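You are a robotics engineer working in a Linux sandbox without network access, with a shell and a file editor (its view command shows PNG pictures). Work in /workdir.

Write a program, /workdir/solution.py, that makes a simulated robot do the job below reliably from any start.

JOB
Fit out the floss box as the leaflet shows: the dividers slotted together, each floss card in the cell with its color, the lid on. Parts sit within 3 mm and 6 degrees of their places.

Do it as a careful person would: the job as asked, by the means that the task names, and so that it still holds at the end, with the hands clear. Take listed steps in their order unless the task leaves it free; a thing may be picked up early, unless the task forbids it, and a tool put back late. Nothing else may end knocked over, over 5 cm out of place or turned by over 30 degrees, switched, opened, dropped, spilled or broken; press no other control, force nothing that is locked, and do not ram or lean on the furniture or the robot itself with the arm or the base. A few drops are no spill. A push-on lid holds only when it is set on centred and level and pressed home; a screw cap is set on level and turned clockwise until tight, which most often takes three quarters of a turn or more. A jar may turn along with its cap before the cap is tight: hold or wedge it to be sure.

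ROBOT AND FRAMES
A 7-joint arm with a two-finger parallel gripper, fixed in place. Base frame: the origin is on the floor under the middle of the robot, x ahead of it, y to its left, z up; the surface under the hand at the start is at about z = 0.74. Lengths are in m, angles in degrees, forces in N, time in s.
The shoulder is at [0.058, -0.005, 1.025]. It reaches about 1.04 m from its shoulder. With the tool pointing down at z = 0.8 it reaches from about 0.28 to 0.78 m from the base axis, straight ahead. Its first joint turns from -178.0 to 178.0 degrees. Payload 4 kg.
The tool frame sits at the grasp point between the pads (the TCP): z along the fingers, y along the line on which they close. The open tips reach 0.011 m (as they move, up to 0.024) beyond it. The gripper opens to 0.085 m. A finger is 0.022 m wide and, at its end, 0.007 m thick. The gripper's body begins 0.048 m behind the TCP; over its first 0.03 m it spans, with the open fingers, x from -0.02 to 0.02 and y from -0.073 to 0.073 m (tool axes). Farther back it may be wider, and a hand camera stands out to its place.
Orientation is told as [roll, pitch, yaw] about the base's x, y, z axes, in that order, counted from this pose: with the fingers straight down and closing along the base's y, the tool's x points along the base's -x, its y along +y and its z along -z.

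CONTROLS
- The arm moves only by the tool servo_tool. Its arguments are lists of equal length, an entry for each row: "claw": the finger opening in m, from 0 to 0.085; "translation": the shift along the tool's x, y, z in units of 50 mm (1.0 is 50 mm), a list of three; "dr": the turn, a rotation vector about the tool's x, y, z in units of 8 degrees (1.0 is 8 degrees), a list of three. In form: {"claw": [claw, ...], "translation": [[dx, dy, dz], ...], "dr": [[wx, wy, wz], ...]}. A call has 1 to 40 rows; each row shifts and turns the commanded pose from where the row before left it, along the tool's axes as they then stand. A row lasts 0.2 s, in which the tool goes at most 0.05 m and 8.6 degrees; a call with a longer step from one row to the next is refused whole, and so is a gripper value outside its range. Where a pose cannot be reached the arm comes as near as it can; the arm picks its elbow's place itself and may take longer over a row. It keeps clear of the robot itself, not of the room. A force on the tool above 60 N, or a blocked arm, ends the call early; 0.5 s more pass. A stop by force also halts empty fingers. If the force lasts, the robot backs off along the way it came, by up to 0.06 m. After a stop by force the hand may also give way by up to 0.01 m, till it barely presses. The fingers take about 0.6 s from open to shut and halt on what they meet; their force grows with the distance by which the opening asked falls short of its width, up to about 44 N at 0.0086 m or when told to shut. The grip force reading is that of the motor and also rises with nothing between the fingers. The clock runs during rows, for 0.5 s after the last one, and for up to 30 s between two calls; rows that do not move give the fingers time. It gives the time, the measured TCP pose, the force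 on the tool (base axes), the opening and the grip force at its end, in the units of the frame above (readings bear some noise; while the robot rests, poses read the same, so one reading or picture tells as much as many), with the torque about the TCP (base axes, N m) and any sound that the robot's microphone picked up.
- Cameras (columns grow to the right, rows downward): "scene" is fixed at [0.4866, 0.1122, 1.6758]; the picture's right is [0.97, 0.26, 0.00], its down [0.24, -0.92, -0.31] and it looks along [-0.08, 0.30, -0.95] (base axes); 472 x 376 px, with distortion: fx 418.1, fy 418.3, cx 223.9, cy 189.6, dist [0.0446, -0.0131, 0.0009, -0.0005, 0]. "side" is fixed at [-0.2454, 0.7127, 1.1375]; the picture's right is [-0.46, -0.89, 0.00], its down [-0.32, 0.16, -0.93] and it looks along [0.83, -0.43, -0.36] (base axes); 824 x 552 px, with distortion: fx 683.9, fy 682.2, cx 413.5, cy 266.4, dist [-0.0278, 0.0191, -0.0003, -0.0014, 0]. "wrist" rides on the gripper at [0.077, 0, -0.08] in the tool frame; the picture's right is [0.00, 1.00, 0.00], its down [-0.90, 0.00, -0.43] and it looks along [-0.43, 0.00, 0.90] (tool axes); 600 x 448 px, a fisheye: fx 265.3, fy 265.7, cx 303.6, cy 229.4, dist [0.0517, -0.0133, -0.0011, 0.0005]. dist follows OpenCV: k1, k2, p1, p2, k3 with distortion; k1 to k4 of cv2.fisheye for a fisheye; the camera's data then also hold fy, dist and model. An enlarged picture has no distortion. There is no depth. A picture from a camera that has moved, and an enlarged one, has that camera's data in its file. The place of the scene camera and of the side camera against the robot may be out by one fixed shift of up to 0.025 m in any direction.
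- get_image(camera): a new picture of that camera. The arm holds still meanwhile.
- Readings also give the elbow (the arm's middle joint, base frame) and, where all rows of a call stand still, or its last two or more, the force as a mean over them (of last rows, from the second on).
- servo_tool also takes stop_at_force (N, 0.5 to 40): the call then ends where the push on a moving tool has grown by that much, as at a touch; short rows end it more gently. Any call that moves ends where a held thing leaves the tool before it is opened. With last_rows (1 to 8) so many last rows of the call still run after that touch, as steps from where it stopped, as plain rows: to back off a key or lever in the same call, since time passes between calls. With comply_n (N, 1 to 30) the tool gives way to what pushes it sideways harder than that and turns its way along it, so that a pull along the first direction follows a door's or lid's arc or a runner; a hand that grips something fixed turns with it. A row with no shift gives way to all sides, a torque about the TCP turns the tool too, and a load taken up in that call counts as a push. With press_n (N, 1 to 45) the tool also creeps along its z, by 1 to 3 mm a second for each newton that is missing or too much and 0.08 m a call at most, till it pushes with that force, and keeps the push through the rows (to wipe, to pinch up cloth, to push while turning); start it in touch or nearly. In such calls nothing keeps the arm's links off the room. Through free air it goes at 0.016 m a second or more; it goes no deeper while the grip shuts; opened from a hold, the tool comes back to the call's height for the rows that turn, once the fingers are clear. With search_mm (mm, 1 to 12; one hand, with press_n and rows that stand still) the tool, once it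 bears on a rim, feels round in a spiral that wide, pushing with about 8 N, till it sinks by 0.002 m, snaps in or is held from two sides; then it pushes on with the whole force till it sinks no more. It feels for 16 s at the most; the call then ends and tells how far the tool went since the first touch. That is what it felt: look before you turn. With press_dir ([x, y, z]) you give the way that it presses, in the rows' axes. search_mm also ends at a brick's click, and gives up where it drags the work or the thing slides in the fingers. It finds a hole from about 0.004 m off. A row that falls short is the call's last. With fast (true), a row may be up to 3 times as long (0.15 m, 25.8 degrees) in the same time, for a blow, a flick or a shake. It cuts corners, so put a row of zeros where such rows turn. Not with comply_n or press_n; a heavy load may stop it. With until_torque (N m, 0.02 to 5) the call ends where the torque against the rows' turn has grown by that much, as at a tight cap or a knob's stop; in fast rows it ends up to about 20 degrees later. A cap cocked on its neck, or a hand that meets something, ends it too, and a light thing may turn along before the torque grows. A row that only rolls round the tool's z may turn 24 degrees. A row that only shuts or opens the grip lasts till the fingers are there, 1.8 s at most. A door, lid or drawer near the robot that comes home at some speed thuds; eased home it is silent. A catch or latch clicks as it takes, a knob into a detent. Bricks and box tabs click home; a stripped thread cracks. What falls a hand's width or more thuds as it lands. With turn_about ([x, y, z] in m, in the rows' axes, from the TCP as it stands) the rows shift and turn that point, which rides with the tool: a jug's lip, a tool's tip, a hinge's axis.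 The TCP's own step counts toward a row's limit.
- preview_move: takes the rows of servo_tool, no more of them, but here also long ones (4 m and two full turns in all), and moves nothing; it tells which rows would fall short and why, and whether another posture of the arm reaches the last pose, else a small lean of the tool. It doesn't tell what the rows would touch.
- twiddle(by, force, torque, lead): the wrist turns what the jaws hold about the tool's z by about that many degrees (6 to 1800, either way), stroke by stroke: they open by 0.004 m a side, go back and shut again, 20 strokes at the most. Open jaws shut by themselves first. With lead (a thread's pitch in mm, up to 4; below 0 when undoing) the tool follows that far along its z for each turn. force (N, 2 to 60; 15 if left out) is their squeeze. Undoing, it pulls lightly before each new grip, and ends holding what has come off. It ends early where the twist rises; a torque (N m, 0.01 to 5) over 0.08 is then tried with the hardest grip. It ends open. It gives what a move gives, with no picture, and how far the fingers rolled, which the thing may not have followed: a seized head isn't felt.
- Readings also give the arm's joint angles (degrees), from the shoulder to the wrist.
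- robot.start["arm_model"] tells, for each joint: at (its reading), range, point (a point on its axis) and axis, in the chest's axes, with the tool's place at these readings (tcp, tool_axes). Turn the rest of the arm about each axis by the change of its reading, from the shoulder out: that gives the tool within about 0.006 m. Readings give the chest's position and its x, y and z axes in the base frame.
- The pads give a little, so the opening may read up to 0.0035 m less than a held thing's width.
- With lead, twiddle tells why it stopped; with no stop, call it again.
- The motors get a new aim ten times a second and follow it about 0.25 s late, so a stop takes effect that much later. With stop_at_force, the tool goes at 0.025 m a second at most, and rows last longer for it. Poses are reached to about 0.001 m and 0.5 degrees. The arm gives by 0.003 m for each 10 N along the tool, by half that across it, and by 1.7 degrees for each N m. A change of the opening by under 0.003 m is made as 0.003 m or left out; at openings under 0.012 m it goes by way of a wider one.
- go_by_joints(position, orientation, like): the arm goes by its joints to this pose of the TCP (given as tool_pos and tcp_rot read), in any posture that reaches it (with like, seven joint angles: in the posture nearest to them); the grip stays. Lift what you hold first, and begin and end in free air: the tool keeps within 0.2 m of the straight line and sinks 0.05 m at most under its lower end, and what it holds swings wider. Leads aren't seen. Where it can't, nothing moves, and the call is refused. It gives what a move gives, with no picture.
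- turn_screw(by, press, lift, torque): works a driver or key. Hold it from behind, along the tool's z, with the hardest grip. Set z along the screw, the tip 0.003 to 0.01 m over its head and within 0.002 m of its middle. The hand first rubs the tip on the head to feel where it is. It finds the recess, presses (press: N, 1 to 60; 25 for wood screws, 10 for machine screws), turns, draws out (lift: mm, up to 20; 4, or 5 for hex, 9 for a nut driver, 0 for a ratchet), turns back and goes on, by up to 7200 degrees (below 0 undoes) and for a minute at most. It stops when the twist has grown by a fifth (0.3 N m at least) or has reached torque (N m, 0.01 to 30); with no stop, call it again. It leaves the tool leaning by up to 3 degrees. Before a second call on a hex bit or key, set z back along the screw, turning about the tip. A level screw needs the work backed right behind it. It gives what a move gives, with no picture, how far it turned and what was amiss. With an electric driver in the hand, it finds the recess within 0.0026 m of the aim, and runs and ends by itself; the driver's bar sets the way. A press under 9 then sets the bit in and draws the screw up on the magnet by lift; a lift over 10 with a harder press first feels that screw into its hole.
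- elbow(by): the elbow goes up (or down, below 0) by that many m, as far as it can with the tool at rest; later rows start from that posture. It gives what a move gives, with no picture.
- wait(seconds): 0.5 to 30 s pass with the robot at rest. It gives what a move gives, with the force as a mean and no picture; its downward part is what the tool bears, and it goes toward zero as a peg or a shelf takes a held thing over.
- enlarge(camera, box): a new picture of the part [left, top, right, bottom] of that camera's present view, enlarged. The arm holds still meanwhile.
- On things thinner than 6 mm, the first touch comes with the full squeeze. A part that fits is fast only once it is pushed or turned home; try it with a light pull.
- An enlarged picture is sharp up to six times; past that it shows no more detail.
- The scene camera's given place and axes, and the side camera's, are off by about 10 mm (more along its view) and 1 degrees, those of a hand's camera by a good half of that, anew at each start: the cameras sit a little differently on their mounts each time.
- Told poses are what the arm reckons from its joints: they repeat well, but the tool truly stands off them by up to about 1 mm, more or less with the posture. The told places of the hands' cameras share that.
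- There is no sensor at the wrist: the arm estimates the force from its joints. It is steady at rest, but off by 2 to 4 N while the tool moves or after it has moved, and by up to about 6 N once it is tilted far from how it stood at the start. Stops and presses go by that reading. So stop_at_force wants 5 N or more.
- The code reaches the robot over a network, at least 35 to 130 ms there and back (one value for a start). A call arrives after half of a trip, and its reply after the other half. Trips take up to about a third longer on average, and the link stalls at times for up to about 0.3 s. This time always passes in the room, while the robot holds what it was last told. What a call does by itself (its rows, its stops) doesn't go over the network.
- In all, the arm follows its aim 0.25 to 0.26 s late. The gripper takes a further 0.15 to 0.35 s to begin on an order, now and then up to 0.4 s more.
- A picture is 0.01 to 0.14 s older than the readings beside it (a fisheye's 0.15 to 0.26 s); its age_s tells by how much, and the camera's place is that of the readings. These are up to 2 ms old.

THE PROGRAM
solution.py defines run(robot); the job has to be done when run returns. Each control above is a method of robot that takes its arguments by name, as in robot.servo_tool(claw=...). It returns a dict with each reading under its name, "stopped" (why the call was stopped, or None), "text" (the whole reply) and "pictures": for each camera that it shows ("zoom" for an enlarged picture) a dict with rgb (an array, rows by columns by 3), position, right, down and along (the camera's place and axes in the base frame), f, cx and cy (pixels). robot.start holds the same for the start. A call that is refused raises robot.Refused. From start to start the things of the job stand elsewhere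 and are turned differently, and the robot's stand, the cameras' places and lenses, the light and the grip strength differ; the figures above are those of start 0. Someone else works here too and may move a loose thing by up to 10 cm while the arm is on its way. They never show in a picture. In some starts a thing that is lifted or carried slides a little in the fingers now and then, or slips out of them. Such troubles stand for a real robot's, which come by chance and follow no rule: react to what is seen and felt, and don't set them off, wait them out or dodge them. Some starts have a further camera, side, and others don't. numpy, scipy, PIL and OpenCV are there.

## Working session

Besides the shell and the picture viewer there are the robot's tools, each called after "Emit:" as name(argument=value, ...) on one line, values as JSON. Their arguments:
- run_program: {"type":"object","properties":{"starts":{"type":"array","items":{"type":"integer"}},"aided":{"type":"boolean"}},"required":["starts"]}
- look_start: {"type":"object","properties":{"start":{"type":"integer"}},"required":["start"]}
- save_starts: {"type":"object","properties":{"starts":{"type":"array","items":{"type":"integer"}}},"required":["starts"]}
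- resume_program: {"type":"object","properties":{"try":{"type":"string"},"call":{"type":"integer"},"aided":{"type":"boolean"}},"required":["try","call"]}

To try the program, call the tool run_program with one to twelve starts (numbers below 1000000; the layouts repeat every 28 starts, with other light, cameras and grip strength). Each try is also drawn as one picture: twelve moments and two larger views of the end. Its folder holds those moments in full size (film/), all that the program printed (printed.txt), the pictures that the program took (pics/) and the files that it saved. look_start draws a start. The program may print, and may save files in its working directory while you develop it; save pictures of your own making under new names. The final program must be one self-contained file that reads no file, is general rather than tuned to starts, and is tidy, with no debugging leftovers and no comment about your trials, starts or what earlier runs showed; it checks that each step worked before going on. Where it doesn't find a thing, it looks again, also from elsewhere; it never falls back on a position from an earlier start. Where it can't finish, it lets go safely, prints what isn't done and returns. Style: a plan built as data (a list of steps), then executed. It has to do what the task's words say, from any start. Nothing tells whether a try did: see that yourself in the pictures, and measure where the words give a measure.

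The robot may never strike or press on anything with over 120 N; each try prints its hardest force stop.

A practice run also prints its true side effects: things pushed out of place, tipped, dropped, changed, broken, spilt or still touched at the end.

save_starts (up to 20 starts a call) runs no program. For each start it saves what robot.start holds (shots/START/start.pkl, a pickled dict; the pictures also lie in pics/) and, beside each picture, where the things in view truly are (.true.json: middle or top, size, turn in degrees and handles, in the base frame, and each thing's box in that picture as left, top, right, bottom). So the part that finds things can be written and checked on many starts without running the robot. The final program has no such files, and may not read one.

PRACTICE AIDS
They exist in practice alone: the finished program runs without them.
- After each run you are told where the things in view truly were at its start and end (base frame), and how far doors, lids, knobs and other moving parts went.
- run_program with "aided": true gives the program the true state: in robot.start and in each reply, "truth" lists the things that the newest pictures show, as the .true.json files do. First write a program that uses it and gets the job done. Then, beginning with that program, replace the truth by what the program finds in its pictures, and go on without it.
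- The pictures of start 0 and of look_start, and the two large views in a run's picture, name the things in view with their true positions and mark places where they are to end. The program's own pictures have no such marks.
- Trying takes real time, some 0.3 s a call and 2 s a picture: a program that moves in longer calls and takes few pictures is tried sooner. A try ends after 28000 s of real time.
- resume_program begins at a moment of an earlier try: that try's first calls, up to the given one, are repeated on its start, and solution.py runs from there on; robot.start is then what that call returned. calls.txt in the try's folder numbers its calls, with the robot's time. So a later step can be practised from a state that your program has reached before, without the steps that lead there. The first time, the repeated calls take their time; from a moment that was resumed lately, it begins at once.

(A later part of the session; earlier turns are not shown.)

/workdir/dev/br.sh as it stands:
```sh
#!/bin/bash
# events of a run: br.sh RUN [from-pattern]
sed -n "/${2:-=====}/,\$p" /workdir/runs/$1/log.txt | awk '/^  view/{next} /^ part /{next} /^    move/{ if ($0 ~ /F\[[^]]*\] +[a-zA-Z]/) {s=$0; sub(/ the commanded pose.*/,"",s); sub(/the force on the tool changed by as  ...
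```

```bash
cd /workdir && cat src/d_bench.py src/f_plan.py
```

```text
# ---------------------------------------------------------------- what stands on the table

class Thing:
    def __init__(self, name, shape, frame, colours=()):
        self.name, self.shape, self.pose, self.colours = name, shape, frame, colours
        self.seat, self.astray, self.missed, self.pushed = None, False, 0, 0

    @property
    def middle(self):
        return carry(self.pose, self.shape.middle[None])[0]


def points_of(things, near, radius):
    """Points on the things' surfaces, within a level distance of a place."""
    clouds = [carry(thing.pose, thing.shape.skin) for thing in things
              if norm((thing.middle - near)[:2]) < radius + norm(thing.shape.high - thing.shape.middle)]
    points = np.vstack(clouds + [np.zeros((0, 3))])
    return points[norm(points[:, :2] - near[:2], axis=1) < radius]


def slab(name, frame, halves):
    return Thing(name, Shape([block(*halves, (-5, 0))]), frame)


class Bench:
    """The robot at the table: where things are, and how it gets about and looks at them."""

    def __init__(self, robot):
        self.arm = Arm(robot)
        self.eye = Eye(self.arm)
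        self.box = self.lid = self.mat = self.held = self.hold = None
        self.parts, self.rails, self.trays = [], [], []

    def things(self, *without):
        return [thing for thing in self.parts + self.rails + [self.box, self.lid]
                if thing and thing is not self.held and thing not in without]

    def cloud(self, near, radius, *without):
        return points_of(self.things(*without) + self.trays + [self.mat] * bool(self.mat), near, radius)

    def screens(self, thing, *without):
        """What may stand between the camera and a thing."""
        near = [other for other in self.things(thing, self.lid, *without) if norm(other.middle - thing.middle) < 100]
        if self.held and self.held not in (thing, self.lid):
            self.held.pose = self.arm.tool @ self.hold
            near.append(self.held)
        return [(other.shape, other.pose) for other in near] + [(pads_shape(self.arm.width), self.arm.tool)] * (thing is self.held)

    def in_box(self, thing):
        return (abs(carry(inv(self.box.pose), thing.middle[None])[0]) < (50, 61, 90 if thing is self.lid else 60)).all()

    def set_box(self, frame):
        for thing in self.things(self.box):
            if thing not in self.rails and self.in_box(thing):
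                thing.pose = frame @ inv(self.box.pose) @ thing.pose
        self.box.pose = frame

    # ---- moving

    def move(self, *goals, **options):
        """A move that has to arrive, with what is held still in the hand."""
        stop = self.arm.move(*goals, **options)
        if stop == SHORT:
            for goal in goals[np.argmin([norm((goal - self.arm.tool)[:3, 3]) for goal in goals]):]:
                if stop in (None, SHORT):
                    stop = self.arm.move(goal, step=5, stop_at_force=8)
            self.arm.stuck = stop == SHORT
            if self.arm.stuck and norm(self.arm.tool - goals[-1]) < 5:
                stop = None
        self.check_hold()
        if stop:
            raise Trouble(f"the arm stopped: {stop}")

    def check_hold(self):
        if self.held:
            thing, self.held.pose = self.held, self.arm.tool @ self.hold
            if self.arm.width < 0.7:
                self.held, thing.astray = None, True
                raise Trouble(f"the {thing.name} slipped out")

    def shortfall(self, frame, cloud, gap):
        """How much higher the hand and its load must be to pass over everything with a gap."""
        load = [(hand_shape(self.arm.width), frame)] + ([(self.held.shape, frame @ self.hold)] if self.held else [])
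        corners = np.vstack([carry(place, shape.corners) for shape, place in load])
        cloud = cloud[cloud[:, 2] > corners[:, 2].min() - gap]
        if not len(cloud):
            return 0.0
        near = cdist(corners[:, :2], cloud[:, :2]) < 24
        return max(0.0, (cloud[:, 2] + gap - corners[:, 2:])[near].max(initial=0))

    def travel(self, goal, gap=8.0, claw=None):
        """Straight up as far as needed, across, and straight down."""
        if self.arm.wound_up() and not self.held:
            self.arm.unwind(TABLE + 300)
        ends = [self.arm.aim, goal]
        cloud = self.cloud((ends[0] + goal)[:3, 3] / 2, norm((ends[0] - goal)[:2, 3]) / 2 + 160)[::3]
        ends = [raised(end, self.shortfall(end, cloud, gap)) for end in ends]
        way = self.arm.between(*ends, 15)
        tops = [frame[2, 3] + lack for frame in way for lack in [self.shortfall(frame, cloud, gap)] if lack > 0.5]
        ends = [raised(end, max([0] + [top - end[2, 3] for top in tops])) for end in ends]
        lift = [ends[0]] * 2 if ends[0][2, 3] > self.arm.aim[2, 3] + 0.5 else []
        if lift and claw is not None:
            self.move(*lift, step=20, rest=0)
            lift = []
        self.move(*lift, *[ends[1]] * (2 if ends[1][2, 3] > goal[2, 3] + 0.5 else 0), goal, claw=claw)

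    # ---- looking

    def look(self, at, radius, distance, stands):
        """Pictures of a place from each of the stands; wide ones if no radius is given."""
        views = []
        for stand in stands:
            self.travel(self.eye.stand(at, distance, **stand), gap=15, claw=None if self.held else 85)
            views.append(self.eye.zoom(at, radius) if radius else self.eye.wide())
        return views

    def refit(self, thing, views, spread, least, **options):
        """Fit a thing near where it is thought to be; tells whether it is there."""
        frame, quality = fit(thing.shape, thing.pose, views, spread, self.screens(thing), **options)
        if quality >= least and thing is self.box:
            self.set_box(level(*frame[:3, 3], yaw_of(frame)))
        elif quality >= least:
            thing.pose = frame
        return quality >= least

    def box_spots(self):
        """Places to look for the box: where the first pictures show its mat, then all round."""
        views = [View(picture) for picture in self.arm.robot.start["pictures"].values()]
        spots = apart([blob([view], np.array([400, 0, TABLE]), 800, 5, MAT_COLOUR, 100) for view in views], 150)
        return ([frame[:3, 3] for _, frame in spots] +
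                [level(0, 0, 0, bearing)[:3, :3] @ (580, 0, TABLE) for bearing in (0, 30, 60, -30, -60, 90, -90)])

    def find_empty_box(self):
        for spot in ([self.box.pose[:3, 3]] if self.box else []) + self.box_spots():
            view, = self.look(spot, None, 380, [dict(ahead=16)])
            score, frame = box_guesses(view, np.r_[spot[:2], TABLE + 8], 220)[0]
            if score > 0.55:
                self.box = Thing("box", BOX, frame)
                return
        raise Trouble("the box is not to be seen")

    def feel_floor(self):
        """The empty box's pose with its height as the fingertips feel it; None if they meet it elsewhere."""
        tool = level(*self.box.pose[:3, 3], self.arm.easy_yaw(self.box.middle)) @ DOWN @ pose((0, 0, -tip_of(0)))
        self.travel(raised(tool, 35), claw=0)
        for height, step in ((7, 5), (-8, 1)):
            if self.arm.move(raised(tool, height), step=step, stop_at_force=7, rest=1):
                break
        rise = self.arm.tool[2, 3] - tool[2, 3]
        self.arm.move(raised(tool, 35), step=15, rest=0)
        return raised(self.box.pose, rise) if abs(rise) < 6 else None

    def measure_box(self, tried):
        """Look at the box from four sides and feel its floor, which also tells how the camera sits on the hand."""
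        self.find_empty_box()
        views = self.look(self.box.middle, 85, 190, [dict(lean=0, turn=turn) for turn in (0, -75, 75)] + [{}])
        rough = [fit(BOX, box_guesses(view, self.box.pose[:3, 3], 90)[0][1], [view], (5, 5, 20, 0, 0, 5),
                     rounds=5, tries=1200)[0] for view in views]
        fine = [fit(BOX_FLOOR, frame, [view], (2, 2, 3, 2, 2, 1)) for frame, view in zip(rough, views)]
        found = [edges_found(BOX_FLOOR, frame, view, 1.5) for (frame, _), view in zip(fine, views)]
        _, self.box.pose, misfit = solve_mount(self.eye.mount, rough[0], views, found)
        if misfit > 1.2 or min(quality for _, quality in fine) < 0.5:
            raise Trouble("the views of the box do not agree")
        touched = self.feel_floor()
        if touched is None:
            raise Trouble("the box's floor is not where it was seen")
        self.eye.mount, self.box.pose, _ = solve_mount(self.eye.mount, touched, views, found, felt=30)
        return True

    def find_trays(self, stand):
        felt = self.box.pose[:3, 3] + (0, 0, FELT_OVER_FLOOR)
        view, = self.look(felt, None, 400, [dict(ahead=16, **stand)])
        self.trays = [slab("tray", frame, np.add(halves, 3)) for _, frame, halves in tray_guesses(view, felt, 480)[:2]]
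        image, places = view.plan(self.box.pose[:3, 3] - (0, 0, MAT_UNDER_FLOOR), 280, 2.0)
        green = cv2.morphologyEx(np.uint8(hues(image) @ hues(MAT_COLOUR) > 0.85), cv2.MORPH_OPEN, np.ones((7, 7)))
        for tray in self.trays:
            green &= (abs(carry(inv(tray.pose), places)[..., :2]) > tray.shape.high[:2]).any(-1)
        if green.any():
            middle, size, yaw = cv2.minAreaRect(np.float32(places[green > 0][:, :2]))
            self.mat = slab("mat", level(*middle, places[0, 0, 2], yaw), np.divide(size, 2))

    def find_parts(self, swing):
        """Find the strips, the cards and the lid on the trays; tells whether all are there."""
        found = []
        for tray in self.trays:
            views = self.look(tray.middle + (0, 0, 15), 175, 330, [dict(swing=s, lean=15) for s in (-swing, swing)])
            frames = grid(tray.pose, (*(tray.shape.high[:2] - 16), 0), 2.5, [np.eye(4), level(0, 0, 0, 90)])
            dividers = apart(hunt(DIVIDER, frames, views, (3, 3, 1, 0, 0, 3), 8, 12), 30)[:4]
            found.append((sum(quality for quality, _ in dividers), dividers, tray, views, frames))
        (*_, card_tray, card_views, card_frames), (_, dividers, _, views, frames) = sorted(found, key=lambda f: f[0])
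        free = cdist(frames[:, :2, 3], [frame[:2, 3] for _, frame in dividers]).min(1) > 30
        combs = apart(hunt(COMB, frames[free], views, (3, 3, 1, 0, 0, 3), 6, 12), 30)[:2]
        cards = apart(hunt(CARD, white_topped(card_frames, card_views, 500), card_views, (3, 3, 1, 0, 0, 3), 18, 12), 30)
        felt = colour_at(card_frames[::200, :3, 3], card_views)
        costs = [[norm(shade(face_colour(CARD, frame, card_views) / felt * 125) - shade(colour)) - quality
                  for quality, frame in cards] for colour in FLOSS.values()]
        cards = [cards[k] for k in linear_sum_assignment(costs)[1]]
        kit = ([("comb strip", COMB, *guess) for guess in combs] + [("tab divider", DIVIDER, *guess) for guess in dividers] +
               [(f"{colour} card", CARD, *guess) for colour, guess in zip(FLOSS, cards)])
        teeth = carry(combs[0][1], np.array([(x, 0, COMB.height) for x in range(-34, 35, 17)]))
        white = (2 * colour_at(teeth, views) + face_colour(COMB, combs[0][1], views)) / 3
        self.parts = [Thing(name, shape, frame, [white if shape is COMB else face_colour(
                          shape, frame, card_views if shape is CARD else views), white])
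                      for name, shape, quality, frame in kit if quality > (0.42 if shape is CARD else 0.5)]
        self.rails = [Thing("rails", RAILS[part.shape], part.pose) for part in self.parts]
        knob = blob(views, frames[:, :3, 3].mean(0) + (0, 0, 45), 190, 2, KNOB_COLOUR, 6)[1]
        self.lid = Thing("lid", LID, raised(knob, -45))
        return len(self.parts) == 16

    def find_kit(self, tried):
        stand, swing = (({}, 26), (dict(lean=10, swing=12), 18), (dict(lean=35, swing=-12), 32))[tried % 3]
        self.find_trays(stand)
        if not self.find_parts(swing):
            raise Trouble("not all parts are to be seen")
        self.find_lid()
        return True

    def find_lid(self):
        """Find the lid by its knob: near where it was, else anywhere on the table."""
        for k, spot in enumerate([self.lid.middle] * 2 + [thing.middle for thing in [self.box] + self.trays]):
            spot, lean = np.r_[spot[:2], self.box.pose[2, 3] + 30], 20 + 4 * k
            views = self.look(spot, 170 if k else 100, 300 if k else 220, [dict(swing=s, lean=lean) for s in (-20, 20)])
            knobs = [blob(views, spot + (0, 0, z), 170 if k else 60, 2, KNOB_COLOUR, 6) for z in range(5, 75, 5)]
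            score, knob = max(knobs, key=lambda guess: guess[0])
            if k and score > 0.4:
                views = self.look(knob[:3, 3] - (0, 0, 20), 100, 220, [dict(swing=s, lean=lean) for s in (-20, 20)])
            found = hunt(LID, grid(knob, (4, 4, 6), 2, LID_TURNS) @ level(0, 0, -44), views, (3, 3, 4, 3, 3, 3), 1, 10)
            frame, quality = fit(LID, self.lid.pose, views, (2, 2, 2, 2, 2, 2))
            found = apart(found + [(quality + 0.06, frame)] * (quality > 0.5), 0)
            if score > 0.4 and (found[0][0] < 0.45 or self.lid.astray):
                found += hunt(LID, grid(knob, (3, 3, 6), 3, LID_TILTS) @ level(0, 0, -44), views, (3, 3, 4, 5, 5, 4), 4, 4)
            quality, frame = apart(found, 0)[0]
            if score > 0.4 and quality > 0.42:
                self.lid.pose = level(*frame[:3, 3], yaw_of(frame)) if tilt_of(frame) < 2 else frame
                self.lid.astray = False
                return
        raise Trouble("the lid is not to be seen")

    def check_box(self, view):
        """Correct the box's pose from a picture; where it has been moved, find it again. Tells if it was there."""
        cards = sum(part.shape is CARD and self.in_box(part) for part in self.parts)
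        if self.refit(self.box, [view], (4, 4, 0, 0, 0, 3), 0.54 - 0.012 * cards):
            return True
        if self.held is self.lid:
            raise Trouble("the box is not to be seen under the lid")
        for lean in (20, 0, 35):
            views = self.look(self.box.middle, 190, 330, [dict(swing=s, lean=lean, ahead=22) for s in (-12, 12)])
            frames = grid(self.box.pose, (120, 120, 0), 4, [level(0, 0, 0, yaw) for yaw in range(-45, 46, 5)])
            quality, frame = hunt(BOX, frames, views, (4, 4, 0, 0, 0, 4), 3, 10)[0]
            if quality > 0.45:
                self.set_box(frame)
                return False
        raise Trouble("the box is not to be seen")

    def by_seat(self, part):
        """Whether a part is in or over its seat, as far as is known."""
        return part.seat is not None and norm((part.middle - (self.box.pose @ part.seat)[:3, 3])[:2]) < 9

    def read_seat(self, part, view):
        """Find how a part rests in its seat; tells whether it is there."""
        seat = self.box.pose @ part.seat
        if part.shape is CARD:
            whites = sample(view.rgb, view.pixels(carry(self.box.pose, COMB_TOPS)))[0]
            scores = flange_contrast(seat @ RESTS, view, whites[np.argsort(whites.min(1))[-6:]].mean(0))
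            frame, there = seat @ RESTS[scores.argmax()], scores.max() > (0.22 if self.in_box(self.lid) else 0.36)
        else:
            frame, quality = fit(part.shape, seat, [view], (1.5, 1.5, 2, 6, 2, 2), self.screens(part))
            there = quality > 0.6
        if there:
            part.pose, part.astray = frame, False
        return there

    def glance(self, shape, frame, aside=0.0):
        """A picture from over an upright part, along its length, or from so many degrees aside."""
        middle = carry(frame, shape.middle[None])[0]
        turn = wrap(yaw_of(frame) - self.arm.easy_yaw(middle), period=180)
        swing, lean = level(0, 0, 0, turn % 180)[:2, 0] * aside
        radius = 80 if norm(middle - self.box.middle) < 70 else 35 + shape.high[0] / 2
        return self.look(middle, radius, 170 + 1.5 * aside, [dict(lean=lean, swing=swing, turn=turn, ahead=2)])[0]

    def look_in_box(self, part):
        """Look for a part in its seat, and at the cards next to it; tells whether it is there."""
        for _ in range(3):
            view = self.glance(part.shape, self.box.pose @ part.seat)
            if self.check_box(view):
                break
        for other in self.parts:
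            if other is not part and other.shape is CARD and self.by_seat(other) and norm(other.seat - part.seat) < 20:
                self.read_seat(other, view)
        return self.read_seat(part, view)

    def ground_under(self, points):
        heights = np.full(len(points), self.box.pose[2, 3] - TABLE_UNDER_FLOOR)
        for ground in [self.mat] * bool(self.mat) + self.trays:
            heights[(abs(carry(inv(ground.pose), points)[:, :2]) < ground.shape.high[:2]).all(1)] = ground.pose[2, 3]
        return heights

    def inland(self, point):
        """How far a place lies inside the area of the trays and the box."""
        corners = np.vstack([carry(thing.pose, thing.shape.corners) for thing in self.trays + [self.box]])
        return cv2.pointPolygonTest(cv2.convexHull(np.float32(corners[:, :2])), point[:2], True)

    def can_rest(self, thing, cloud):
        """Whether a thing could lie like that: not sunk into the ground or the box, and borne round its middle."""
        skin = carry(thing.pose, thing.shape.skin)
        gaps = skin[:, 2] - self.ground_under(skin)
        borne = np.float32(skin[np.minimum(gaps, KDTree(cloud).query(skin, distance_upper_bound=4)[0]) < 3, :2])
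        return (np.percentile(gaps, 2) > -2.5 and BOX.room(self.box.pose, skin) > -2.4 and len(borne) > 2 and
                cv2.pointPolygonTest(cv2.convexHull(borne), thing.middle[:2], True) > -4)

    def search(self, part, spot, turn):
        """Look for a part round a spot, however it lies there: (how sure it is, pose). Over 1 is sure."""
        floor = np.r_[spot[:2], self.box.pose[2, 3] - TABLE_UNDER_FLOOR]
        stands = [dict(lean=13 + 29 * np.cos(a), swing=29 * np.sin(a)) for a in np.radians(turn + np.array([120, 0, 240]))]
        views = self.look(floor + (0, 0, 25), 115, 250, stands)
        if norm(self.box.middle - floor) < 110:
            self.refit(self.box, views, (4, 4, 0, 0, 0, 3), 0.5)
        known = [thing for thing in self.things(part, self.lid) if norm(thing.middle - floor) < 210]
        cloud, bearers = self.cloud(floor, 210, part, self.lid), self.cloud(floor, 210, part)
        views = [without_edges(view, known, cloud) for view in views]

        def judged(seed):
            guess = Thing(part.name, part.shape, seed)
            others = self.screens(guess, part)
            guess.pose, _ = fit(part.shape, seed, views, (3, 3, 3, 10, 6, 6), others)
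            edges, paint = support(part, guess.pose, views, others, cloud)
            sure = (edges + 0.3 * paint) / (0.47 if self.in_box(guess) else 0.6)
            sure *= np.clip(1 + self.inland(guess.middle) / 60, 0.65, 1)
            return sure * (paint > 0.3 and self.can_rest(guess, bearers)), guess.pose

        guesses = [judged(part.pose)]
        if guesses[0][0] < 1.1:
            guesses += [judged(seed) for _, seed in unlike(part.shape, scan(part, views, floor, cloud), 20)]
        return apart(guesses, 0)[0]

    def locate(self, part):
        """Bring a part's pose up to date."""
        if self.by_seat(part):
            in_doubt = part.astray
            if self.look_in_box(part) and not (in_doubt and abs(part.pose[2, 2]) < 0.97):
                return
        elif not part.astray and abs(part.pose[2, 2]) > 0.93:
            views = [self.glance(part.shape, part.pose, aside) for aside in (24, 0)]
            if self.refit(part, views, (10, 6, 0.3, 8, 0.3, 4), 0.55, rounds=5, tries=1500):
                return
        part.astray, guesses = True, []
        round_about = [part.middle + level(0, 0, 0, bearing)[:3, 0] * 110 for bearing in range(0, 360, 60)]
        for k, spot in enumerate([part.middle] * 2 + [spot for spot in round_about if self.inland(spot) > -30]):
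            guesses.append(self.search(part, spot, 50 * (k % 2)))
            if guesses[-1][0] > 1:
                break
        sure, frame = apart(guesses, 0)[0]
        if sure < 0.75:
            raise Trouble(f"the {part.name} is not to be seen")
        part.pose, part.astray = frame, False


# ---------------------------------------------------------------- the plan

CARDS = [(f"{colour} card", level(x, y, 0, 90)) for colour, (x, y) in CELLS.items()]
LEAFLET = {"comb strips": [("comb strip", level(0, y, 0)) for y in (10, -10)],
           "tab dividers": [("tab divider", level(x, 0, 0, 90)) for x in (-25.5, -8.5, 8.5, 25.5)],
           "first row of cards": CARDS[:5],
           "second row of cards": CARDS[5:]}
PLAN = ([("find the box and the parts", Job.survey)] +
        [(title, Job.fit_in, seats) for title, seats in LEAFLET.items()] +
        [("lid", Job.close_box)])


def run(robot):
    job = Job(robot)
    for k, (title, action, *arguments) in enumerate(PLAN):
        try:
            action(job, *arguments)
        except (Trouble, robot.Refused) as trouble:
            print(f"Stopped at '{title}': {trouble}. Not done:", ", ".join(step[0] for step in PLAN[k:]))
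            break
    else:
        print("The floss box is fitted out and closed.")
    job.stand_clear()
```

```bash
cd /workdir && dev/br.sh 057_start31 | grep -vE "^===" | cut -c1-150 | head -70
```

```text
 UNWIND [-29.9, 27.3, -72.3, 80.8, 25.9, 90.2, 139.7]
 move c16 t37.0 [480.8 403.6 772.2] [ 0.1 -0.1  0.  -0.1] e[ 0.5 -0.1  8.2] w0.0 j[-13  75  13  52  -9] F[1.2, -2.0, 0.1] stopped in row 14: touch
 felt 748.3488545014972 748.5053652487766
 box [480.3 403.7 748.5] y117.4 t0.0 ERR[ 0.3 -0.3  0. ] ty117.0 tt0 mount [-4.6 -1.6 -2.2] [-0.5  0.2 -0.7]
 lid [761.3 325.2 750.7] y51.1 t0.0 0.1541122943162918
 move c44 t91.7 [472.4 399.5 811.9] [-0.3 -0.3 -0.  73.1] e[ 1.2 -0.5  2.9] w3.9 j[-23  76  22  57  58] F[-0.2, -3.7, 5.7] it fell short 
 move c46 t93.0 [471.9 399.6 811.5] [-0.3 -0.1 -0.  73.1] e[ 0.6 -0.1 19.2] w3.9 j[-23  76  22  57  58] F[0.0, -1.2, 0.8] stopped in row 3: touch
 SINK failed
  TILT c124 servo_tool d4 +0.9/3
  TILT c144 servo_tool d4 +0.4/1
  TILT c145 servo_tool d2 +0.4/2
  TILT c146 servo_tool d2 -0.0/0
 take red card w1.5 lean 6 cost 7 claw 16 scoop False
  TILT c193 servo_tool red -1.1/4
  tipped red card +1/0.46/4 w8.1 v63
  TILT c195 servo_tool red -0.3/0
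  tipped red card +0/0.62/0 w8.1 v64
  tipped orange card +0/0.68/0 w8.1 v70
  tipped yellow card +0/0.71/0 w8.1 v76
  refit green card v[78, 79] q0.55 False [307.6 703.8 750.1] y-134.5 t0.1 d[-1.2  0.7  0. ][-0.1 -0.  -0.1] ERR[-0.7 -0.6  0.5] ty-45.0 tt0
 search green card 9 v82 at [306.3 703.4] 0.99 0.40/0.63* 0.40/0.63 0.37/0.49 0.34/0.54 [307.4 703.7 750. ] y-134.2 t0.2 ERR[ 0.4 -0.3  0.5] ty-45.0 t
 search green card 9 v85 at [306.3 703.4] 0.97 0.43/0.49* 0.40/0.49 0.30/0.53 0.32/0.38 [310.9 702.2 749.9] y-134.4 t5.5 ERR[ 2.2 -0.9  0.3] ty-45.0 t
 UNWIND [28.3, 61.7, -51.2, 65.0, 13.3, 52.2, 15.9]
 move c258 t421.2 [ 356.   609.7 1025.4] [ 3.8  2.6  0.  12.1] e[  0.2   0.5 -14.6] w84.8 j[-33   6  27 109  10] F[0.7, -1.1, -0.1] it fell short 
 search green card 9 v88 at [416.3 703.4] 1.01 0.45/0.53* 0.44/0.53 0.36/0.54 0.35/0.46 [308.6 701.2 749.1] y-134.2 t2.4 ERR[ 1.  -2.1 -0.4] ty-45.0 t
 take green card w1.5 lean 12 cost 13 claw 16 scoop False
  tipped green card +0/0.54/0 w8.1 v91
  TILT c294 servo_tool tea -0.7/5
  tipped teal card +1/0.42/5 w8.1 v97
  TILT c296 servo_tool tea +2.9/13
  TILT c298 servo_tool tea +1.6/20
  tipped teal card +1/0.11/20 w8.1 v98
  tipped teal card +1/0.12/21 w8.1 v99
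  TILT c306 servo_tool d4 +0.9/4 tea +1.6/22
  tipped teal card +1/0.13/22 w8.1 v100
  tipped teal card +1/0.11/22 w8.1 v101
  tipped teal card +1/0.11/22 w8.1 v102
  tipped teal card +1/0.13/22 w8.1 v103
  tipped teal card +1/0.09/22 w8.1 v104
  tipped teal card +1/0.12/22 w8.1 v105
  tipped teal card +1/0.13/22 w8.1 v106
  tipped teal card +1/0.13/22 w8.1 v107
  TILT c338 servo_tool d4 -0.1/7 tea +1.1/26
  tipped teal card +1/0.13/26 w8.1 v108
  TILT c340 servo_tool d4 -0.1/5 tea +1.1/24
 take teal card w1.5 lean 23 cost 1 claw 16 scoop False
  TILT c350 servo_tool d4 +0.4/0
  TILT c356 servo_tool tea -0.3/2
  tipped teal card +1/0.60/2 w8.1 v112
  TILT c358 servo_tool d4 +0.4/4 tea +1.0/24
  tipped teal card +1/0.11/24 w8.1 v113
  tipped teal card +1/0.12/24 w8.1 v114
  tipped teal card +1/0.11/24 w8.1 v115
  tipped teal card +1/0.12/24 w8.1 v116
  tipped teal card +1/0.11/24 w8.1 v117
  tipped teal card +1/0.11/24 w8.1 v118
  tipped teal card +1/0.11/24 w8.1 v119
  tipped teal card +1/0.11/24 w8.1 v120
  tipped teal card +1/0.12/24 w8.1 v121
  tipped teal card +1/0.12/24 w8.1 v122
  tipped teal card +1/0.12/24 w8.1 v123
 take teal card w1.5 lean 22 cost 1 claw 16 scoop False
  TILT c412 servo_tool d4 +0.4/0
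  TILT c418 servo_tool tea -0.4/5
  tipped teal card +1/0.42/5 w8.1 v127
  TILT c420 servo_tool tea +1.9/18
  TILT c422 servo_tool d4 +0.4/5 tea +1.0/23
  tipped teal card +1/0.09/23 w8.1 v128
  tipped teal card +1/0.08/23 w8.1 v129
  TILT c430 servo_tool d4 -0.4/8 red +1.9/6 ora +1.9/5 yel +1.9/4 gre +0.5/5 tea +1.0/27
```

```bash
cd /workdir && cat dev/tail.py; grep -n "" runs/057_start31/log.txt | sed -n '/take teal card/,+1p' | head -3; awk '/take teal card/{f=1} f{print; n++} n>45{exit}' runs/057_start31/log.txt | cut -c1-170
```

```text
# ================= dev hooks
import pickle, time, traceback
np.set_printoptions(precision=1, suppress=True, linewidth=200)
class Dev: go_on=False; log=None; job=None; n=0; truth=[]; calls=0; t0=time.process_time()
def say(*a): print(*a, file=Dev.log, flush=True)
def P(T): return f"{T[:3,3]} y{yaw_of(T):.1f} t{tilt_of(T):.1f}"
def state():
    j=Dev.job; f=lambda t:(t.name,t.pose,t.seat)
    return dict(colours=[t.colours for t in j.parts],astray=[t.astray for t in j.parts],mount=j.eye.mount,box=j.box and j.box.pose,lid=j.lid and j.lid.pose,parts=[f(t) for t in j.parts],rails=[t.pose for t in j.rails],
                ground=[(t.name,t.pose,t.shape.high[:2]) for t in j.trays+[j.mat] if t],held=j.parts.index(j.held) if j.held in j.parts else ('lid' if j.held else None),hold=j.hold)
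def hook(cls,name,after=None,before=None):
    old=getattr(cls,name)
    def new(self,*a,**k):
        if before: before(self,*a,**k)
        r=old(self,*a,**k)
        if after: after(self,r,*a,**k)
        return r
    setattr(cls,name,new)
def watch(n,r):
    j=Dev.job
    if not (j and j.box): return
    seats=[('c1',0,10),('c2',0,-10)]+[(f'd{k+1}',x,0) for k,x in enumerate((-25.5,-8.5,8.5,25.5))]+[(k[:3] if k!='grey' else 'gry',*v) for k,v in CELLS.items()]
    b=[t for t in r['truth'] if t['name']=='floss box']
    if not b: return
    B=level(*np.multiply(b[0]['centre'],1000),yaw_of(j.box.pose)); out=[]; seen=Dev.__dict__.get('seen') or {}
    for s in seats:
        nm='comb strip' if s[0] in('c1','c2') else 'tab divider' if s[0][0]=='d' else 'floss card'
        c=[(carry(inv(B),np.multiply([t['centre']],1000))[0][:2]-s[1:],t) for t in r['truth'] if t['name']==nm and t['centre'][2]<0.773]
        c=[x for x in c if norm(x[0])<7]
        if c and abs(c[0][1]['tilt']-seen.get(s[0],0))>=2:
            seen[s[0]]=c[0][1]['tilt']; out.append(f"{s[0]} {c[0][0][1 if nm[0]=='c' else 0]:+.1f}/{c[0][1]['tilt']}")
    Dev.seen=seen
    if out: say(f'  TILT c{Dev.calls} {n}',*out)
class Spy:
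    def __init__(s,r): s._r=r; s.start=r.start; s.Refused=r.Refused; Dev.truth=r.start.get('truth',[])
    def __getattr__(s,n):
        def f(**k):
            r=getattr(s._r,n)(**k); Dev.calls+=1
            if r.get('truth'): Dev.truth=r['truth']; watch(n,r)
            return r
        return f
def on_view(e,v,*a):
    Dev.n+=1; v.n=Dev.n
    ok,buf=cv2.imencode('.png',v.rgb)
    pickle.dump(dict(png=buf,lens=v.lens,tool=v.tool,width=v.width,state=state(),truth=Dev.truth),open(f'v{Dev.n}.pkl','wb'))
    say(f'  view {Dev.n} call {Dev.calls}')
hook(Eye,'view',on_view)
def on_move(a,r,*g,**k):
    d=a.reading; say(f"    move c{Dev.calls} t{d['time']} {a.tool[:3,3]} {a.split(a.tool)[3:]} e{(a.tool-g[-1])[:3,3] if g else ''} w{a.width:.1f} j{np.round(d['joint angles'][2:]).astype(int)} F{d['wrist_force']}",r or '',d.get('sound') or '')
hook(Arm,'move',on_move)
def truth_of(t):
    nm='floss card' if 'card' in t.name else 'floss box' if t.name=='box' else t.name
    c=[x for x in Dev.truth if x['name']==nm]
    if not c: return ''
    m=t.middle if t.name!='box' else t.pose[:3,3]+(0,0,9.5)
    x=min(c,key=lambda x:norm(np.multiply(x['centre'],1000)-m)); e=m-np.multiply(x['centre'],1000)
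    return f"ERR{e} ty{x.get('yaw')} tt{x.get('tilt')}" if norm(e)<30 else 'ERR none near'
_fit=fit
def fit(*a,**k):
    r=_fit(*a,**k); Dev.last=r; return r
def on_refit(j,r,t,views,spread,*a,**k):
    say(f"  refit {t.name} v{[v.n for v in views]} q{Dev.last[1]:.2f} {r} {P(Dev.last[0])} d{(inv(Dev.before)@Dev.last[0])[:3,3]}{turn_of(inv(Dev.before)@Dev.last[0])}",truth_of(t))
hook(Bench,'refit',on_refit,lambda j,t,*a,**k:setattr(Dev,'before',t.pose))
hook(Bench,'read_seat',lambda j,r,t,v:say(f"  read {t.name} v{v.n} {r} q{Dev.contrast if t.shape is CARD else Dev.last[1]:.2f}",(inv(j.box.pose@t.seat)@t.pose)[:3,3],turn_of(inv(j.box.pose@t.seat)@t.pose),truth_of(t)))
_fc=flange_contrast
def flange_contrast(*a):
    r=_fc(*a); Dev.contrast=r.max(); return r
hook(Arm,'unwind',before=lambda a,at:say(' UNWIND',a.reading['joint angles']))
hook(Job,'take',before=lambda j,t,g:say(f' take {t.name} w{g.width} lean {180-tilt_of(g.tool):.0f} cost {g.cost:.0f} claw {g.claw} scoop {g.entry is not g.tool}'))
hook(Job,"ease_in",lambda j,r,s:r or say(" EASE failed"))
hook(Job,"sink",lambda j,r,s:r or say(" SINK failed"))
hook(Job,'measure_lid',lambda j,r:say('  lid hold',j.hold[:3,3],turn_of(j.hold@DOWN),f'q{Dev.last[1]:.2f}'))
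hook(Job,'settle',lambda j,r,t:say(f' settled {t.name} {r}',np.array(misfit(t,j.box.pose@t.seat))))
if 0: hook(Job,'sits',lambda j,r,t:say(f' sits {t.name} {r}',np.array(misfit(t,j.box.pose@t.seat))))
hook(Bench,'find_lid',lambda j,r:say(' lid',P(j.lid.pose),Dev.last[1]))
hook(Bench,'feel_floor',lambda j,r:say(' felt',j.box.pose[2,3],r is not None and r[2,3]))
hook(Bench,'measure_box',lambda j,r,*a:say(' box',P(j.box.pose),truth_of(j.box),'mount',(inv(j.eye.told)@j.eye.mount)[:3,3],turn_of(inv(j.eye.told)@j.eye.mount)))
hook(Bench,'find_parts',lambda j,r,*a:[say(' part',t.name,P(t.pose),truth_of(t)) for t in j.parts])
def on_search(j,r,t,spot,*a):
    g=sorted(Dev.found,key=lambda g:-g[0][0]-.3*g[0][1]); Dev.found=[]
    say(f' search {t.name} {j.parts.index(t)} v{Dev.n} at {spot[:2]} {r[0]:.2f}',' '.join(f'{e:.2f}/{p:.2f}'+'*'*(f is r[1]) for (e,p),f in g[:4]),P(r[1]),truth_of(Thing(t.name,t.shape,r[1])))
hook(Bench,'search',on_search)
Dev.found=[]; _sup=support
def support(p,f,*a):
    r=_sup(p,f,*a); Dev.found.append((r,f)); return r
for nm in ('shelves','put_down','push','make_room','tip_over'): hook(Job,nm,before=lambda j,t,*a,nm=nm:say(f' {nm} {t.name} call {Dev.calls}'))
_init=Trouble.__init__
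def _tr(s,*a): _init(s,*a); say('TROUBLE',*a)
Trouble.__init__=_tr
hook(Bench,'__init__',before=lambda j,*a:setattr(Dev,'job',j))
def step(title,f):
    def g(j,*a):
        say('=====',title,'call',Dev.calls,f'cpu {time.process_time()-Dev.t0:.0f}'); pickle.dump(state(),open(f's{Dev.calls}.pkl','wb'))
        try: return getattr(j,f.__name__)(*a)
        except Trouble as e:
            say('FAILED',title,e)
            raise
    return g
_settle=Job.settle
def settle(j,p):
    if not j.by_seat(p): say('===',p.name,'call',Dev.calls,f'cpu {time.process_time()-Dev.t0:.0f}'); pickle.dump(state(),open(f's{Dev.calls}.pkl','wb'))
    try: return _settle(j,p)
    except Trouble as e:
        if not Dev.go_on: raise
        say('FAILED',p.name,e); p.seat=None; return True
Job.settle=settle
_run=run
def run(robot):
    Dev.log=open('log.txt','w'); Dev.n=0; Dev.calls=0
    PLAN[:]=[(s[0],step(s[0],s[1]),*s[2:]) for s in PLAN]
    try: _run(Spy(robot))
    except Exception: say(traceback.format_exc()); print(traceback.format_exc()[-600:])
    say('END',f'cpu {time.process_time()-Dev.t0:.0f}')
SH=lambda n: COMB if 'comb' in n else DIVIDER if 'div' in n else CARD
def resumed(robot,start,file):
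    """A Job as it stood in an earlier run."""
    Dev.log=open('log.txt','w'); Dev.n=0; Dev.calls=0
    spy=Spy(robot); now=spy.start; spy.start=pickle.load(open(f'/workdir/shots/{start}/start.pkl','rb'))
    j=Job(spy); j.arm.reading=now; j.arm.aim=j.arm.tool; j.arm.claw=j.arm.width
    st=pickle.load(open('/workdir/runs/'+file,'rb')); st=st.get('state',st); j.eye.mount=st['mount']
    j.box=Thing('box',BOX,st['box']); j.lid=Thing('lid',LID,st['lid'])
    j.parts=[Thing(n,SH(n),T) for n,T,_ in st['parts']]
    for p,(n,T,seat),H in zip(j.parts,st['parts'],st['rails']): p.seat=seat
    for p,c,a in zip(j.parts,st.get('colours',[]),st.get('astray',[])): p.colours=c; p.astray=a
    j.rails=[Thing('rails',RAILS[p.shape],T) for p,T in zip(j.parts,st['rails'])]
    g=[slab(n,T,h) for n,T,h in st['ground']]; j.trays=[t for t in g if t.name=='tray']; j.mat=([t for t in g if t.name=='mat']+[None])[0]
    return j
def on_tipped(j,r,c):
    t=[x for x in Dev.truth if x['name']=='floss card' and norm(np.multiply(x['centre'],1000)-c.middle)<8]
    Dev.tip=f"{r:+.0f}/{Dev.contrast:.2f}/{t[0]['tilt'] if t else '?'}"; say('  tipped',c.name,Dev.tip,f'w{j.arm.width:.1f} v{Dev.n}')
hook(Job,'has_tipped',on_tipped)
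hook(Job,'measure_hold',lambda j,r:say(f'  refit {j.held.name} v[{Dev.n}] q{Dev.last[1]:.2f} True {P(j.held.pose)} d{(inv(Dev.h0)@j.hold)[:3,3]}{turn_of(inv(Dev.h0)@j.hold)}',truth_of(j.held)),lambda j:setattr(Dev,'h0',j.hold))
436: take teal card w1.5 lean 0 cost 1 claw 16 scoop False
437:    move c285 t476.1 [338.2 538.8 830.9] [ -0.1   0.4   0.  -17.2] e[-0.1 -0.1 -0.2] w15.6 j[-12  66  10  63 -23] F[1.7, -0.1, 0.8]  
522: take teal card w1.5 lean 23 cost 1 claw 16 scoop False
 take teal card w1.5 lean 0 cost 1 claw 16 scoop False
    move c285 t476.1 [338.2 538.8 830.9] [ -0.1   0.4   0.  -17.2] e[-0.1 -0.1 -0.2] w15.6 j[-12  66  10  63 -23] F[1.7, -0.1, 0.8]  
    move c286 t477.9 [338.3 538.7 808.6] [ -0.1   0.4   0.  -17.2] e[ 0.  -0.2 -0.5] w15.6 j[-11  67  10  60 -24] F[2.0, -0.8, -0.6]  
    move c287 t479.0 [338.2 538.9 808.8] [ -0.1   0.4   0.  -17.2] e w1.6 j[-11  67  10  60 -24] F[2.0, -0.7, -0.3]  
    move c288 t482.2 [437.9 416.9 853.6] [  0.1   0.3   0.  -18.8] e[ 0.1 -0.2 -0.7] w1.6 j[-10  76   8  59 -24] F[0.3, -0.5, -0.9]  
  view 95 call 289
  refit box v[95] q0.85 True [483.  403.4 748.5] y119.2 t0.0 d[-0.  -0.2 -0. ][-0.  -0.  -0.1] ERR[0.  0.4 0. ] ty119.0 tt0
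  view 96 call 290
  refit teal card v[96] q0.91 True [437.9 416.9 794.9] y-150.9 t0.3 d[-0.1  0.2  0.1][-0.1  0.  -0. ] ERR[ 0.  -0.1  0.4] ty-61.0 tt1
    move c291 t483.7 [437.9 417.  853.8] [  0.1   0.3   0.  -18.8] e[ 0.2 -0.4 -0.4] w1.6 j[-10  76   8  59 -24] F[0.3, -0.5, -0.9]  
    move c292 t486.5 [437.4 417.3 814. ] [  0.1   0.3   0.  -18.9] e[-0.3 -0.1 -0. ] w1.6 j[-10  78   8  54 -25] F[0.2, -1.7, 1.8]  
    move c293 t488.1 [437.5 417.3 811.2] [  0.1   0.3   0.  -18.9] e[-0.2 -0.1  0.2] w1.6 j[-10  79   8  54 -25] F[1.4, -1.5, 0.9]  
  TILT c294 servo_tool tea -0.7/5
    move c294 t489.8 [437.5 417.3 811.3] [  0.1   0.3   0.  -18.9] e w8.1 j[-10  79   8  54 -25] F[1.4, -1.5, 0.9]  
  view 97 call 295
  tipped teal card +1/0.42/5 w8.1 v97
  TILT c296 servo_tool tea +2.9/13
    move c296 t490.9 [437.4 417.2 811. ] [  0.1   0.3   0.  -18.9] e w0.0 j[-10  79   8  54 -25] F[0.0, 0.4, 1.6]  
    move c297 t492.5 [437.5 417.3 811.5] [  0.1   0.3   0.  -18.9] e[-0.1 -0.   0.4] w0.0 j[-10  79   8  54 -25] F[1.6, -0.7, -0.5]  
  TILT c298 servo_tool tea +1.6/20
    move c298 t494.6 [437.5 417.3 811.6] [  0.1   0.3   0.  -18.9] e w8.1 j[-10  79   8  54 -25] F[1.6, -0.7, -0.4]  
  view 98 call 299
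  tipped teal card +1/0.11/20 w8.1 v98
    move c300 t495.7 [437.6 417.2 811.6] [  0.1   0.3   0.  -18.9] e w0.0 j[-10  79   8  54 -25] F[1.6, -0.7, -0.7]  
    move c301 t497.3 [437.5 417.2 811.6] [  0.1   0.3   0.  -18.9] e[-0.1 -0.1  0.5] w0.0 j[-10  79   8  54 -25] F[1.5, -0.3, -1.6]  
    move c302 t499.4 [437.6 417.2 811.6] [  0.1   0.3   0.  -18.9] e w8.1 j[-10  79   8  54 -25] F[1.5, -0.4, -1.6]  
  view 99 call 303
  tipped teal card +1/0.12/21 w8.1 v99
    move c304 t500.7 [437.6 417.2 811.6] [  0.1   0.3   0.  -18.9] e w0.0 j[-10  79   8  54 -25] F[1.2, -0.6, -1.4]  
    move c305 t502.3 [437.5 417.1 811.5] [  0.1   0.3   0.  -18.9] e[-0.1 -0.2  0.4] w0.0 j[-10  79   8  54 -25] F[0.6, -0.4, -2.0]  
  TILT c306 servo_tool d4 +0.9/4 tea +1.6/22
    move c306 t504.4 [437.5 417.1 811.5] [  0.1   0.3   0.  -18.9] e w8.1 j[-10  79   8  54 -25] F[0.5, -0.4, -2.0]  
  view 100 call 307
  tipped teal card +1/0.13/22 w8.1 v100
    move c308 t505.7 [437.5 417.1 811.5] [  0.1   0.3   0.  -18.9] e w0.0 j[-10  79   8  54 -25] F[0.5, -0.4, -1.9]  
    move c309 t507.3 [437.8 417.5 811.3] [  0.1   0.3   0.  -18.9] e[0.2 0.2 0.2] w0.0 j[ -9  78   8  54 -25] F[0.9, -1.1, -2.4]  
    move c310 t509.4 [437.7 417.5 811.3] [  0.1   0.3   0.  -18.9] e w8.1 j[ -9  78   8  54 -25] F[0.9, -1.2, -2.4]  
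  view 101 call 311
  tipped teal card +1/0.11/22 w8.1 v101
    move c312 t510.7 [437.7 417.5 811.3] [  0.1   0.3   0.  -18.9] e w0.0 j[ -9  78   8  54 -25] F[0.9, -1.1, -2.3]  
    move c313 t512.3 [437.8 417.4 811.3] [  0.1   0.3   0.  -18.9] e[0.2 0.1 0.2] w0.0 j[ -9  78   8  54 -25] F[-0.4, -1.6, -1.7]  
    move c314 t514.5 [437.7 417.4 811.3] [  0.1   0.3   0.  -18.9] e w8.1 j[ -9  78   8  54 -25] F[-0.4, -1.6, -1.7]  
  view 102 call 315
  tipped teal card +1/0.11/22 w8.1 v102
    move c316 t515.5 [437.8 417.4 811.3] [  0.1   0.3   0.  -18.9] e w0.0 j[ -9  78   8  54 -25] F[-0.4, -1.6, -1.7]  
    move c317 t517.1 [437.7 417.3 811.3] [  0.    0.4   0.  -18.9] e[ 0.1 -0.   0.2] w0.0 j[ -9  79   8  54 -25] F[0.0, -1.4, -0.2]  
```

```bash
cd /workdir && for s in 33 34; do echo "=== $s"; dev/br.sh 057_start$s | grep -vE "^===|^ (felt|box|lid )" | cut -c1-120 | awk '/tipped/{t=t" "$4; next} {if(t!=""){print "   T"t; t=""} print}' | head -48; done
```

```text
=== 33
 move c13 t30.7 [540.5 342.7 772.3] [ 0.1 -0.1  0.   0. ] e[-0.1  0.4 10. ] w0.0 j[ 23  74 -23  55  16] F[0.0, 0.4, 1.9]
  TILT c43 servo_tool c1 -0.1/2
  TILT c45 servo_tool c1 +0.6/0
 take comb strip w4 lean 1 cost 1 claw 16 scoop False
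 take tab divider w4 lean 1 cost 1 claw 16 scoop False
 take tab divider w4 lean 1 cost 1 claw 16 scoop False
   T +0/0.51/0 +0/0.63/0 +0/0.65/0
  TILT c237 servo_tool yel +2.9/8
   T +0/0.54/0
  TILT c256 servo_tool red +1.5/5
   T +1/0.49/5
  TILT c258 servo_tool red +1.5/1
  TILT c260 servo_tool red +4.4/9 ora +2.9/6
   T +1/0.09/9
  TILT c262 servo_tool red +1.5/1
  TILT c264 servo_tool red +3.7/9
   T +1/0.09/9
  TILT c266 servo_tool red +0.8/1
  TILT c268 servo_tool red +3.7/9
   T +1/0.09/9
  TILT c271 servo_tool red -2.0/16
  TILT c272 servo_tool d1 -0.7/8 red -1.3/28 gre -2.1/4 tea -2.1/4
   T +1/0.08/28
  TILT c274 servo_tool d1 +0.0/4 red -1.3/22
  TILT c276 servo_tool d1 +0.0/6 red -1.3/25
   T +1/0.04/25
  TILT c278 servo_tool d1 +0.0/4
   T +1/0.04/24 +1/0.04/24 +1/0.04/24 +1/0.04/24 +1/0.04/24 +1/0.04/24
 take red card w1.5 lean 22 cost 0 claw 16 scoop False
  TILT c311 servo_tool red -0.4/23
  TILT c312 servo_tool d1 +0.0/0
  TILT c316 servo_tool red -0.4/1
   T +0/0.54/0
 take orange card w1.5 lean 0 cost 27 claw 8 scoop True
  TILT c330 servo_tool red +2.4/7
  TILT c331 servo_tool ora +0.3/1
   T +0/0.55/0
 tip_over yellow card call 341
  TILT c344 servo_tool yel -1.9/4
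  TILT c350 servo_tool yel -1.9/6
  TILT c353 servo_tool yel -1.9/11
   T +1/0.24/11 +1/0.24/11 +1/0.25/11 +1/0.24/11 +1/0.26/11 +1/0.26/11 +1/0.24/11 +1/0.23/11 +1/0.22/11 +1/0.22/11 +1/0.25/11 +1/0.23/11
 take yellow card w1.5 lean 0 cost 35 claw 8 scoop True
  TILT c408 servo_tool yel -1.2/8
  TILT c409 servo_tool yel -2.6/18
TROUBLE the fingers missed the yellow card
  TILT c410 servo_tool d3 -1.4/5 d4 -0.8/2 yel -2.6/25 gre -3.3/9 tea -3.3/6
  read yellow card v119 False q0.23 [-0.  -0.7  0.1] [-8.2  0.1 -1. ] ERR[-0.5 -0.2  1. ] ty-44.0 tt24
=== 34
 move c13 t30.7 [551.  338.6 772.1] [-0.2  0.1  0.   0.1] e[0.3 0.1 8.5] w0.0 j[ 19  72 -19  56  13] F[1.0, -1.3, 1.3] s
 EASE failed
 EASE failed
 EASE failed
  TILT c152 servo_tool d3 +0.7/3 d4 +0.7/4
  TILT c153 servo_tool d3 +0.0/1 d4 -0.0/1
  TILT c175 servo_tool d3 +0.7/3 d4 +0.7/3
   T +0/0.71/0
  TILT c220 servo_tool red -2.5/5 ora -1.8/3
   T +1/0.69/3
  TILT c222 servo_tool d3 -0.0/0 d4 -0.1/0 ora -3.2/10
  TILT c224 servo_tool d1 +0.0/2 ora -1.8/18
   T +1/0.24/18
  TILT c226 servo_tool ora -3.2/12
  TILT c227 servo_tool d1 +0.0/0 ora +0.3/20
 move c227 t380.9 [540.7 304.1 809.9] [ 0.3 -0.4  0.  10.2] e[ 0.  -0.  -1.1] w0.0 j[ 16  79 -15  54  22] F[1.8, -1.1, -
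  TILT c228 servo_tool d1 +0.0/6 ora +1.7/26
   T +1/0.05/26
  TILT c230 servo_tool ora +1.7/24
   T +1/0.07/24 +1/0.07/24 +1/0.08/24 +1/0.08/24 +1/0.05/24 +1/0.08/24 +1/0.05/24 +1/0.08/24 +1/0.06/24
  read orange card v86 False q0.19 [ 0. -0.  0.] [0. 0. 0.] ERR[ 1.7 -1.2  0.9] ty-48.0 tt24
 search orange card 7 v89 at [540.7 303.8] 0.88 0.40/0.14 0.24/0.57* 0.25/0.39 0.33/0.09 [543.5 300.6 751.8] y-136.4 t15
 UNWIND [95.9, 35.2, 50.2, 119.9, 21.8, 16.9, -49.6]
 search orange card 7 v92 at [540.7 303.8] 0.93 0.41/0.11 0.26/0.59* 0.39/0.13 0.41/0.00 [534.4 309.9 789.5] y55.0 t159.
 search orange card 7 v95 at [650.7 303.8] 0.65 0.35/0.14 0.34/0.15 0.34/0.08 0.21/0.49 [559.9 283.7 800.2] y-159.3 t116
 search orange card 7 v98 at [595.7 399.1] 1.19 0.40/0.54* [543.6 300.7 749.2] y-137.9 t19.1 ERR[0.1 0.7 0.6] ty-48.0 tt
 take orange card w1.5 lean 19 cost 0 claw 16 scoop False
  TILT c302 servo_tool ora +1.1/22
  TILT c303 servo_tool d1 -1.4/0
 move c307 t541.6 [534.2 298.1 824. ] [ 19.4 -20.9   0.   10.5] e[-0.1  0.3 14. ] w1.5 j[-19 111  44   6 -26] F[2.3, -0.
 move c308 t543.3 [534.4 298.1 824.1] [ 19.4 -20.6   0.   10.5] e[ 0.1  0.3 17.1] w1.5 j[-20 111  43   6 -26] F[1.6, -0.
 SINK failed
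 move c315 t550.8 [534.5 297.7 824. ] [ 18.9 -20.2   0.   10.6] e[ 0.1 -0.3 13.9] w1.5 j[-20 110  43   8 -25] F[0.1, 1.0
 move c316 t552.6 [534.1 297.4 823.6] [ 19.1 -20.8   0.   10.1] e[-0.3 -0.6 16.5] w1.5 j[-19 111  43   6 -26] F[0.2, 0.9
 SINK failed
 move c323 t560.1 [534.  297.6 823.7] [ 19.2 -20.1   0.   10.7] e[-0.5 -0.1 13.6] w1.5 j[-21 110  42   8 -25] F[2.0, -0.
 move c324 t561.9 [534.  297.4 823.6] [ 19.2 -20.1   0.   10.6] e[-0.5 -0.3 16.5] w1.5 j[-20 110  42   8 -25] F[1.4, -0.
 SINK failed
TROUBLE the orange card does not go in
 put_down orange card call 326
 move c328 t569.6 [783.  190.1 810.5] [  7.7 -26.9   0.    0.2] e[ 0.3 -0.5 17.8] w1.5 j[-22  69  34  30 -22] F[0.1, 0.6
   T +1/0.30/? +1/0.21/? +1/0.20/? +1/0.20/? +1/0.21/? +1/0.21/? +1/0.21/? +1/0.22/? +1/0.21/? +1/0.21/? +1/0.19/? +1/0.20/?
  refit orange card v[120, 121] q0.25 False [801.4 194.5 750. ] y-164.2 t2.2 d[-10.4   1.1   0. ][ 2.2 -0.   0.6] ERR no
 search orange card 7 v124 at [791.1 192.9] 1.41 0.60/0.82* 0.57/0.82 0.56/0.82 0.35/0.68 [800.3 239.5 754. ] y16.4 t90.
 shelves orange card call 393
 take orange card w41 lean 13 cost 15 claw 48 scoop False
 search orange card 7 v129 at [749.2 263.5] 1.22 0.49/0.80* [743.5 283.1 788. ] y16.6 t91.7 ERR[0.1 0.3 0.4] ty86.0 tt90
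 take orange card w1.5 lean 50 cost 84 claw 16.5 scoop False
```

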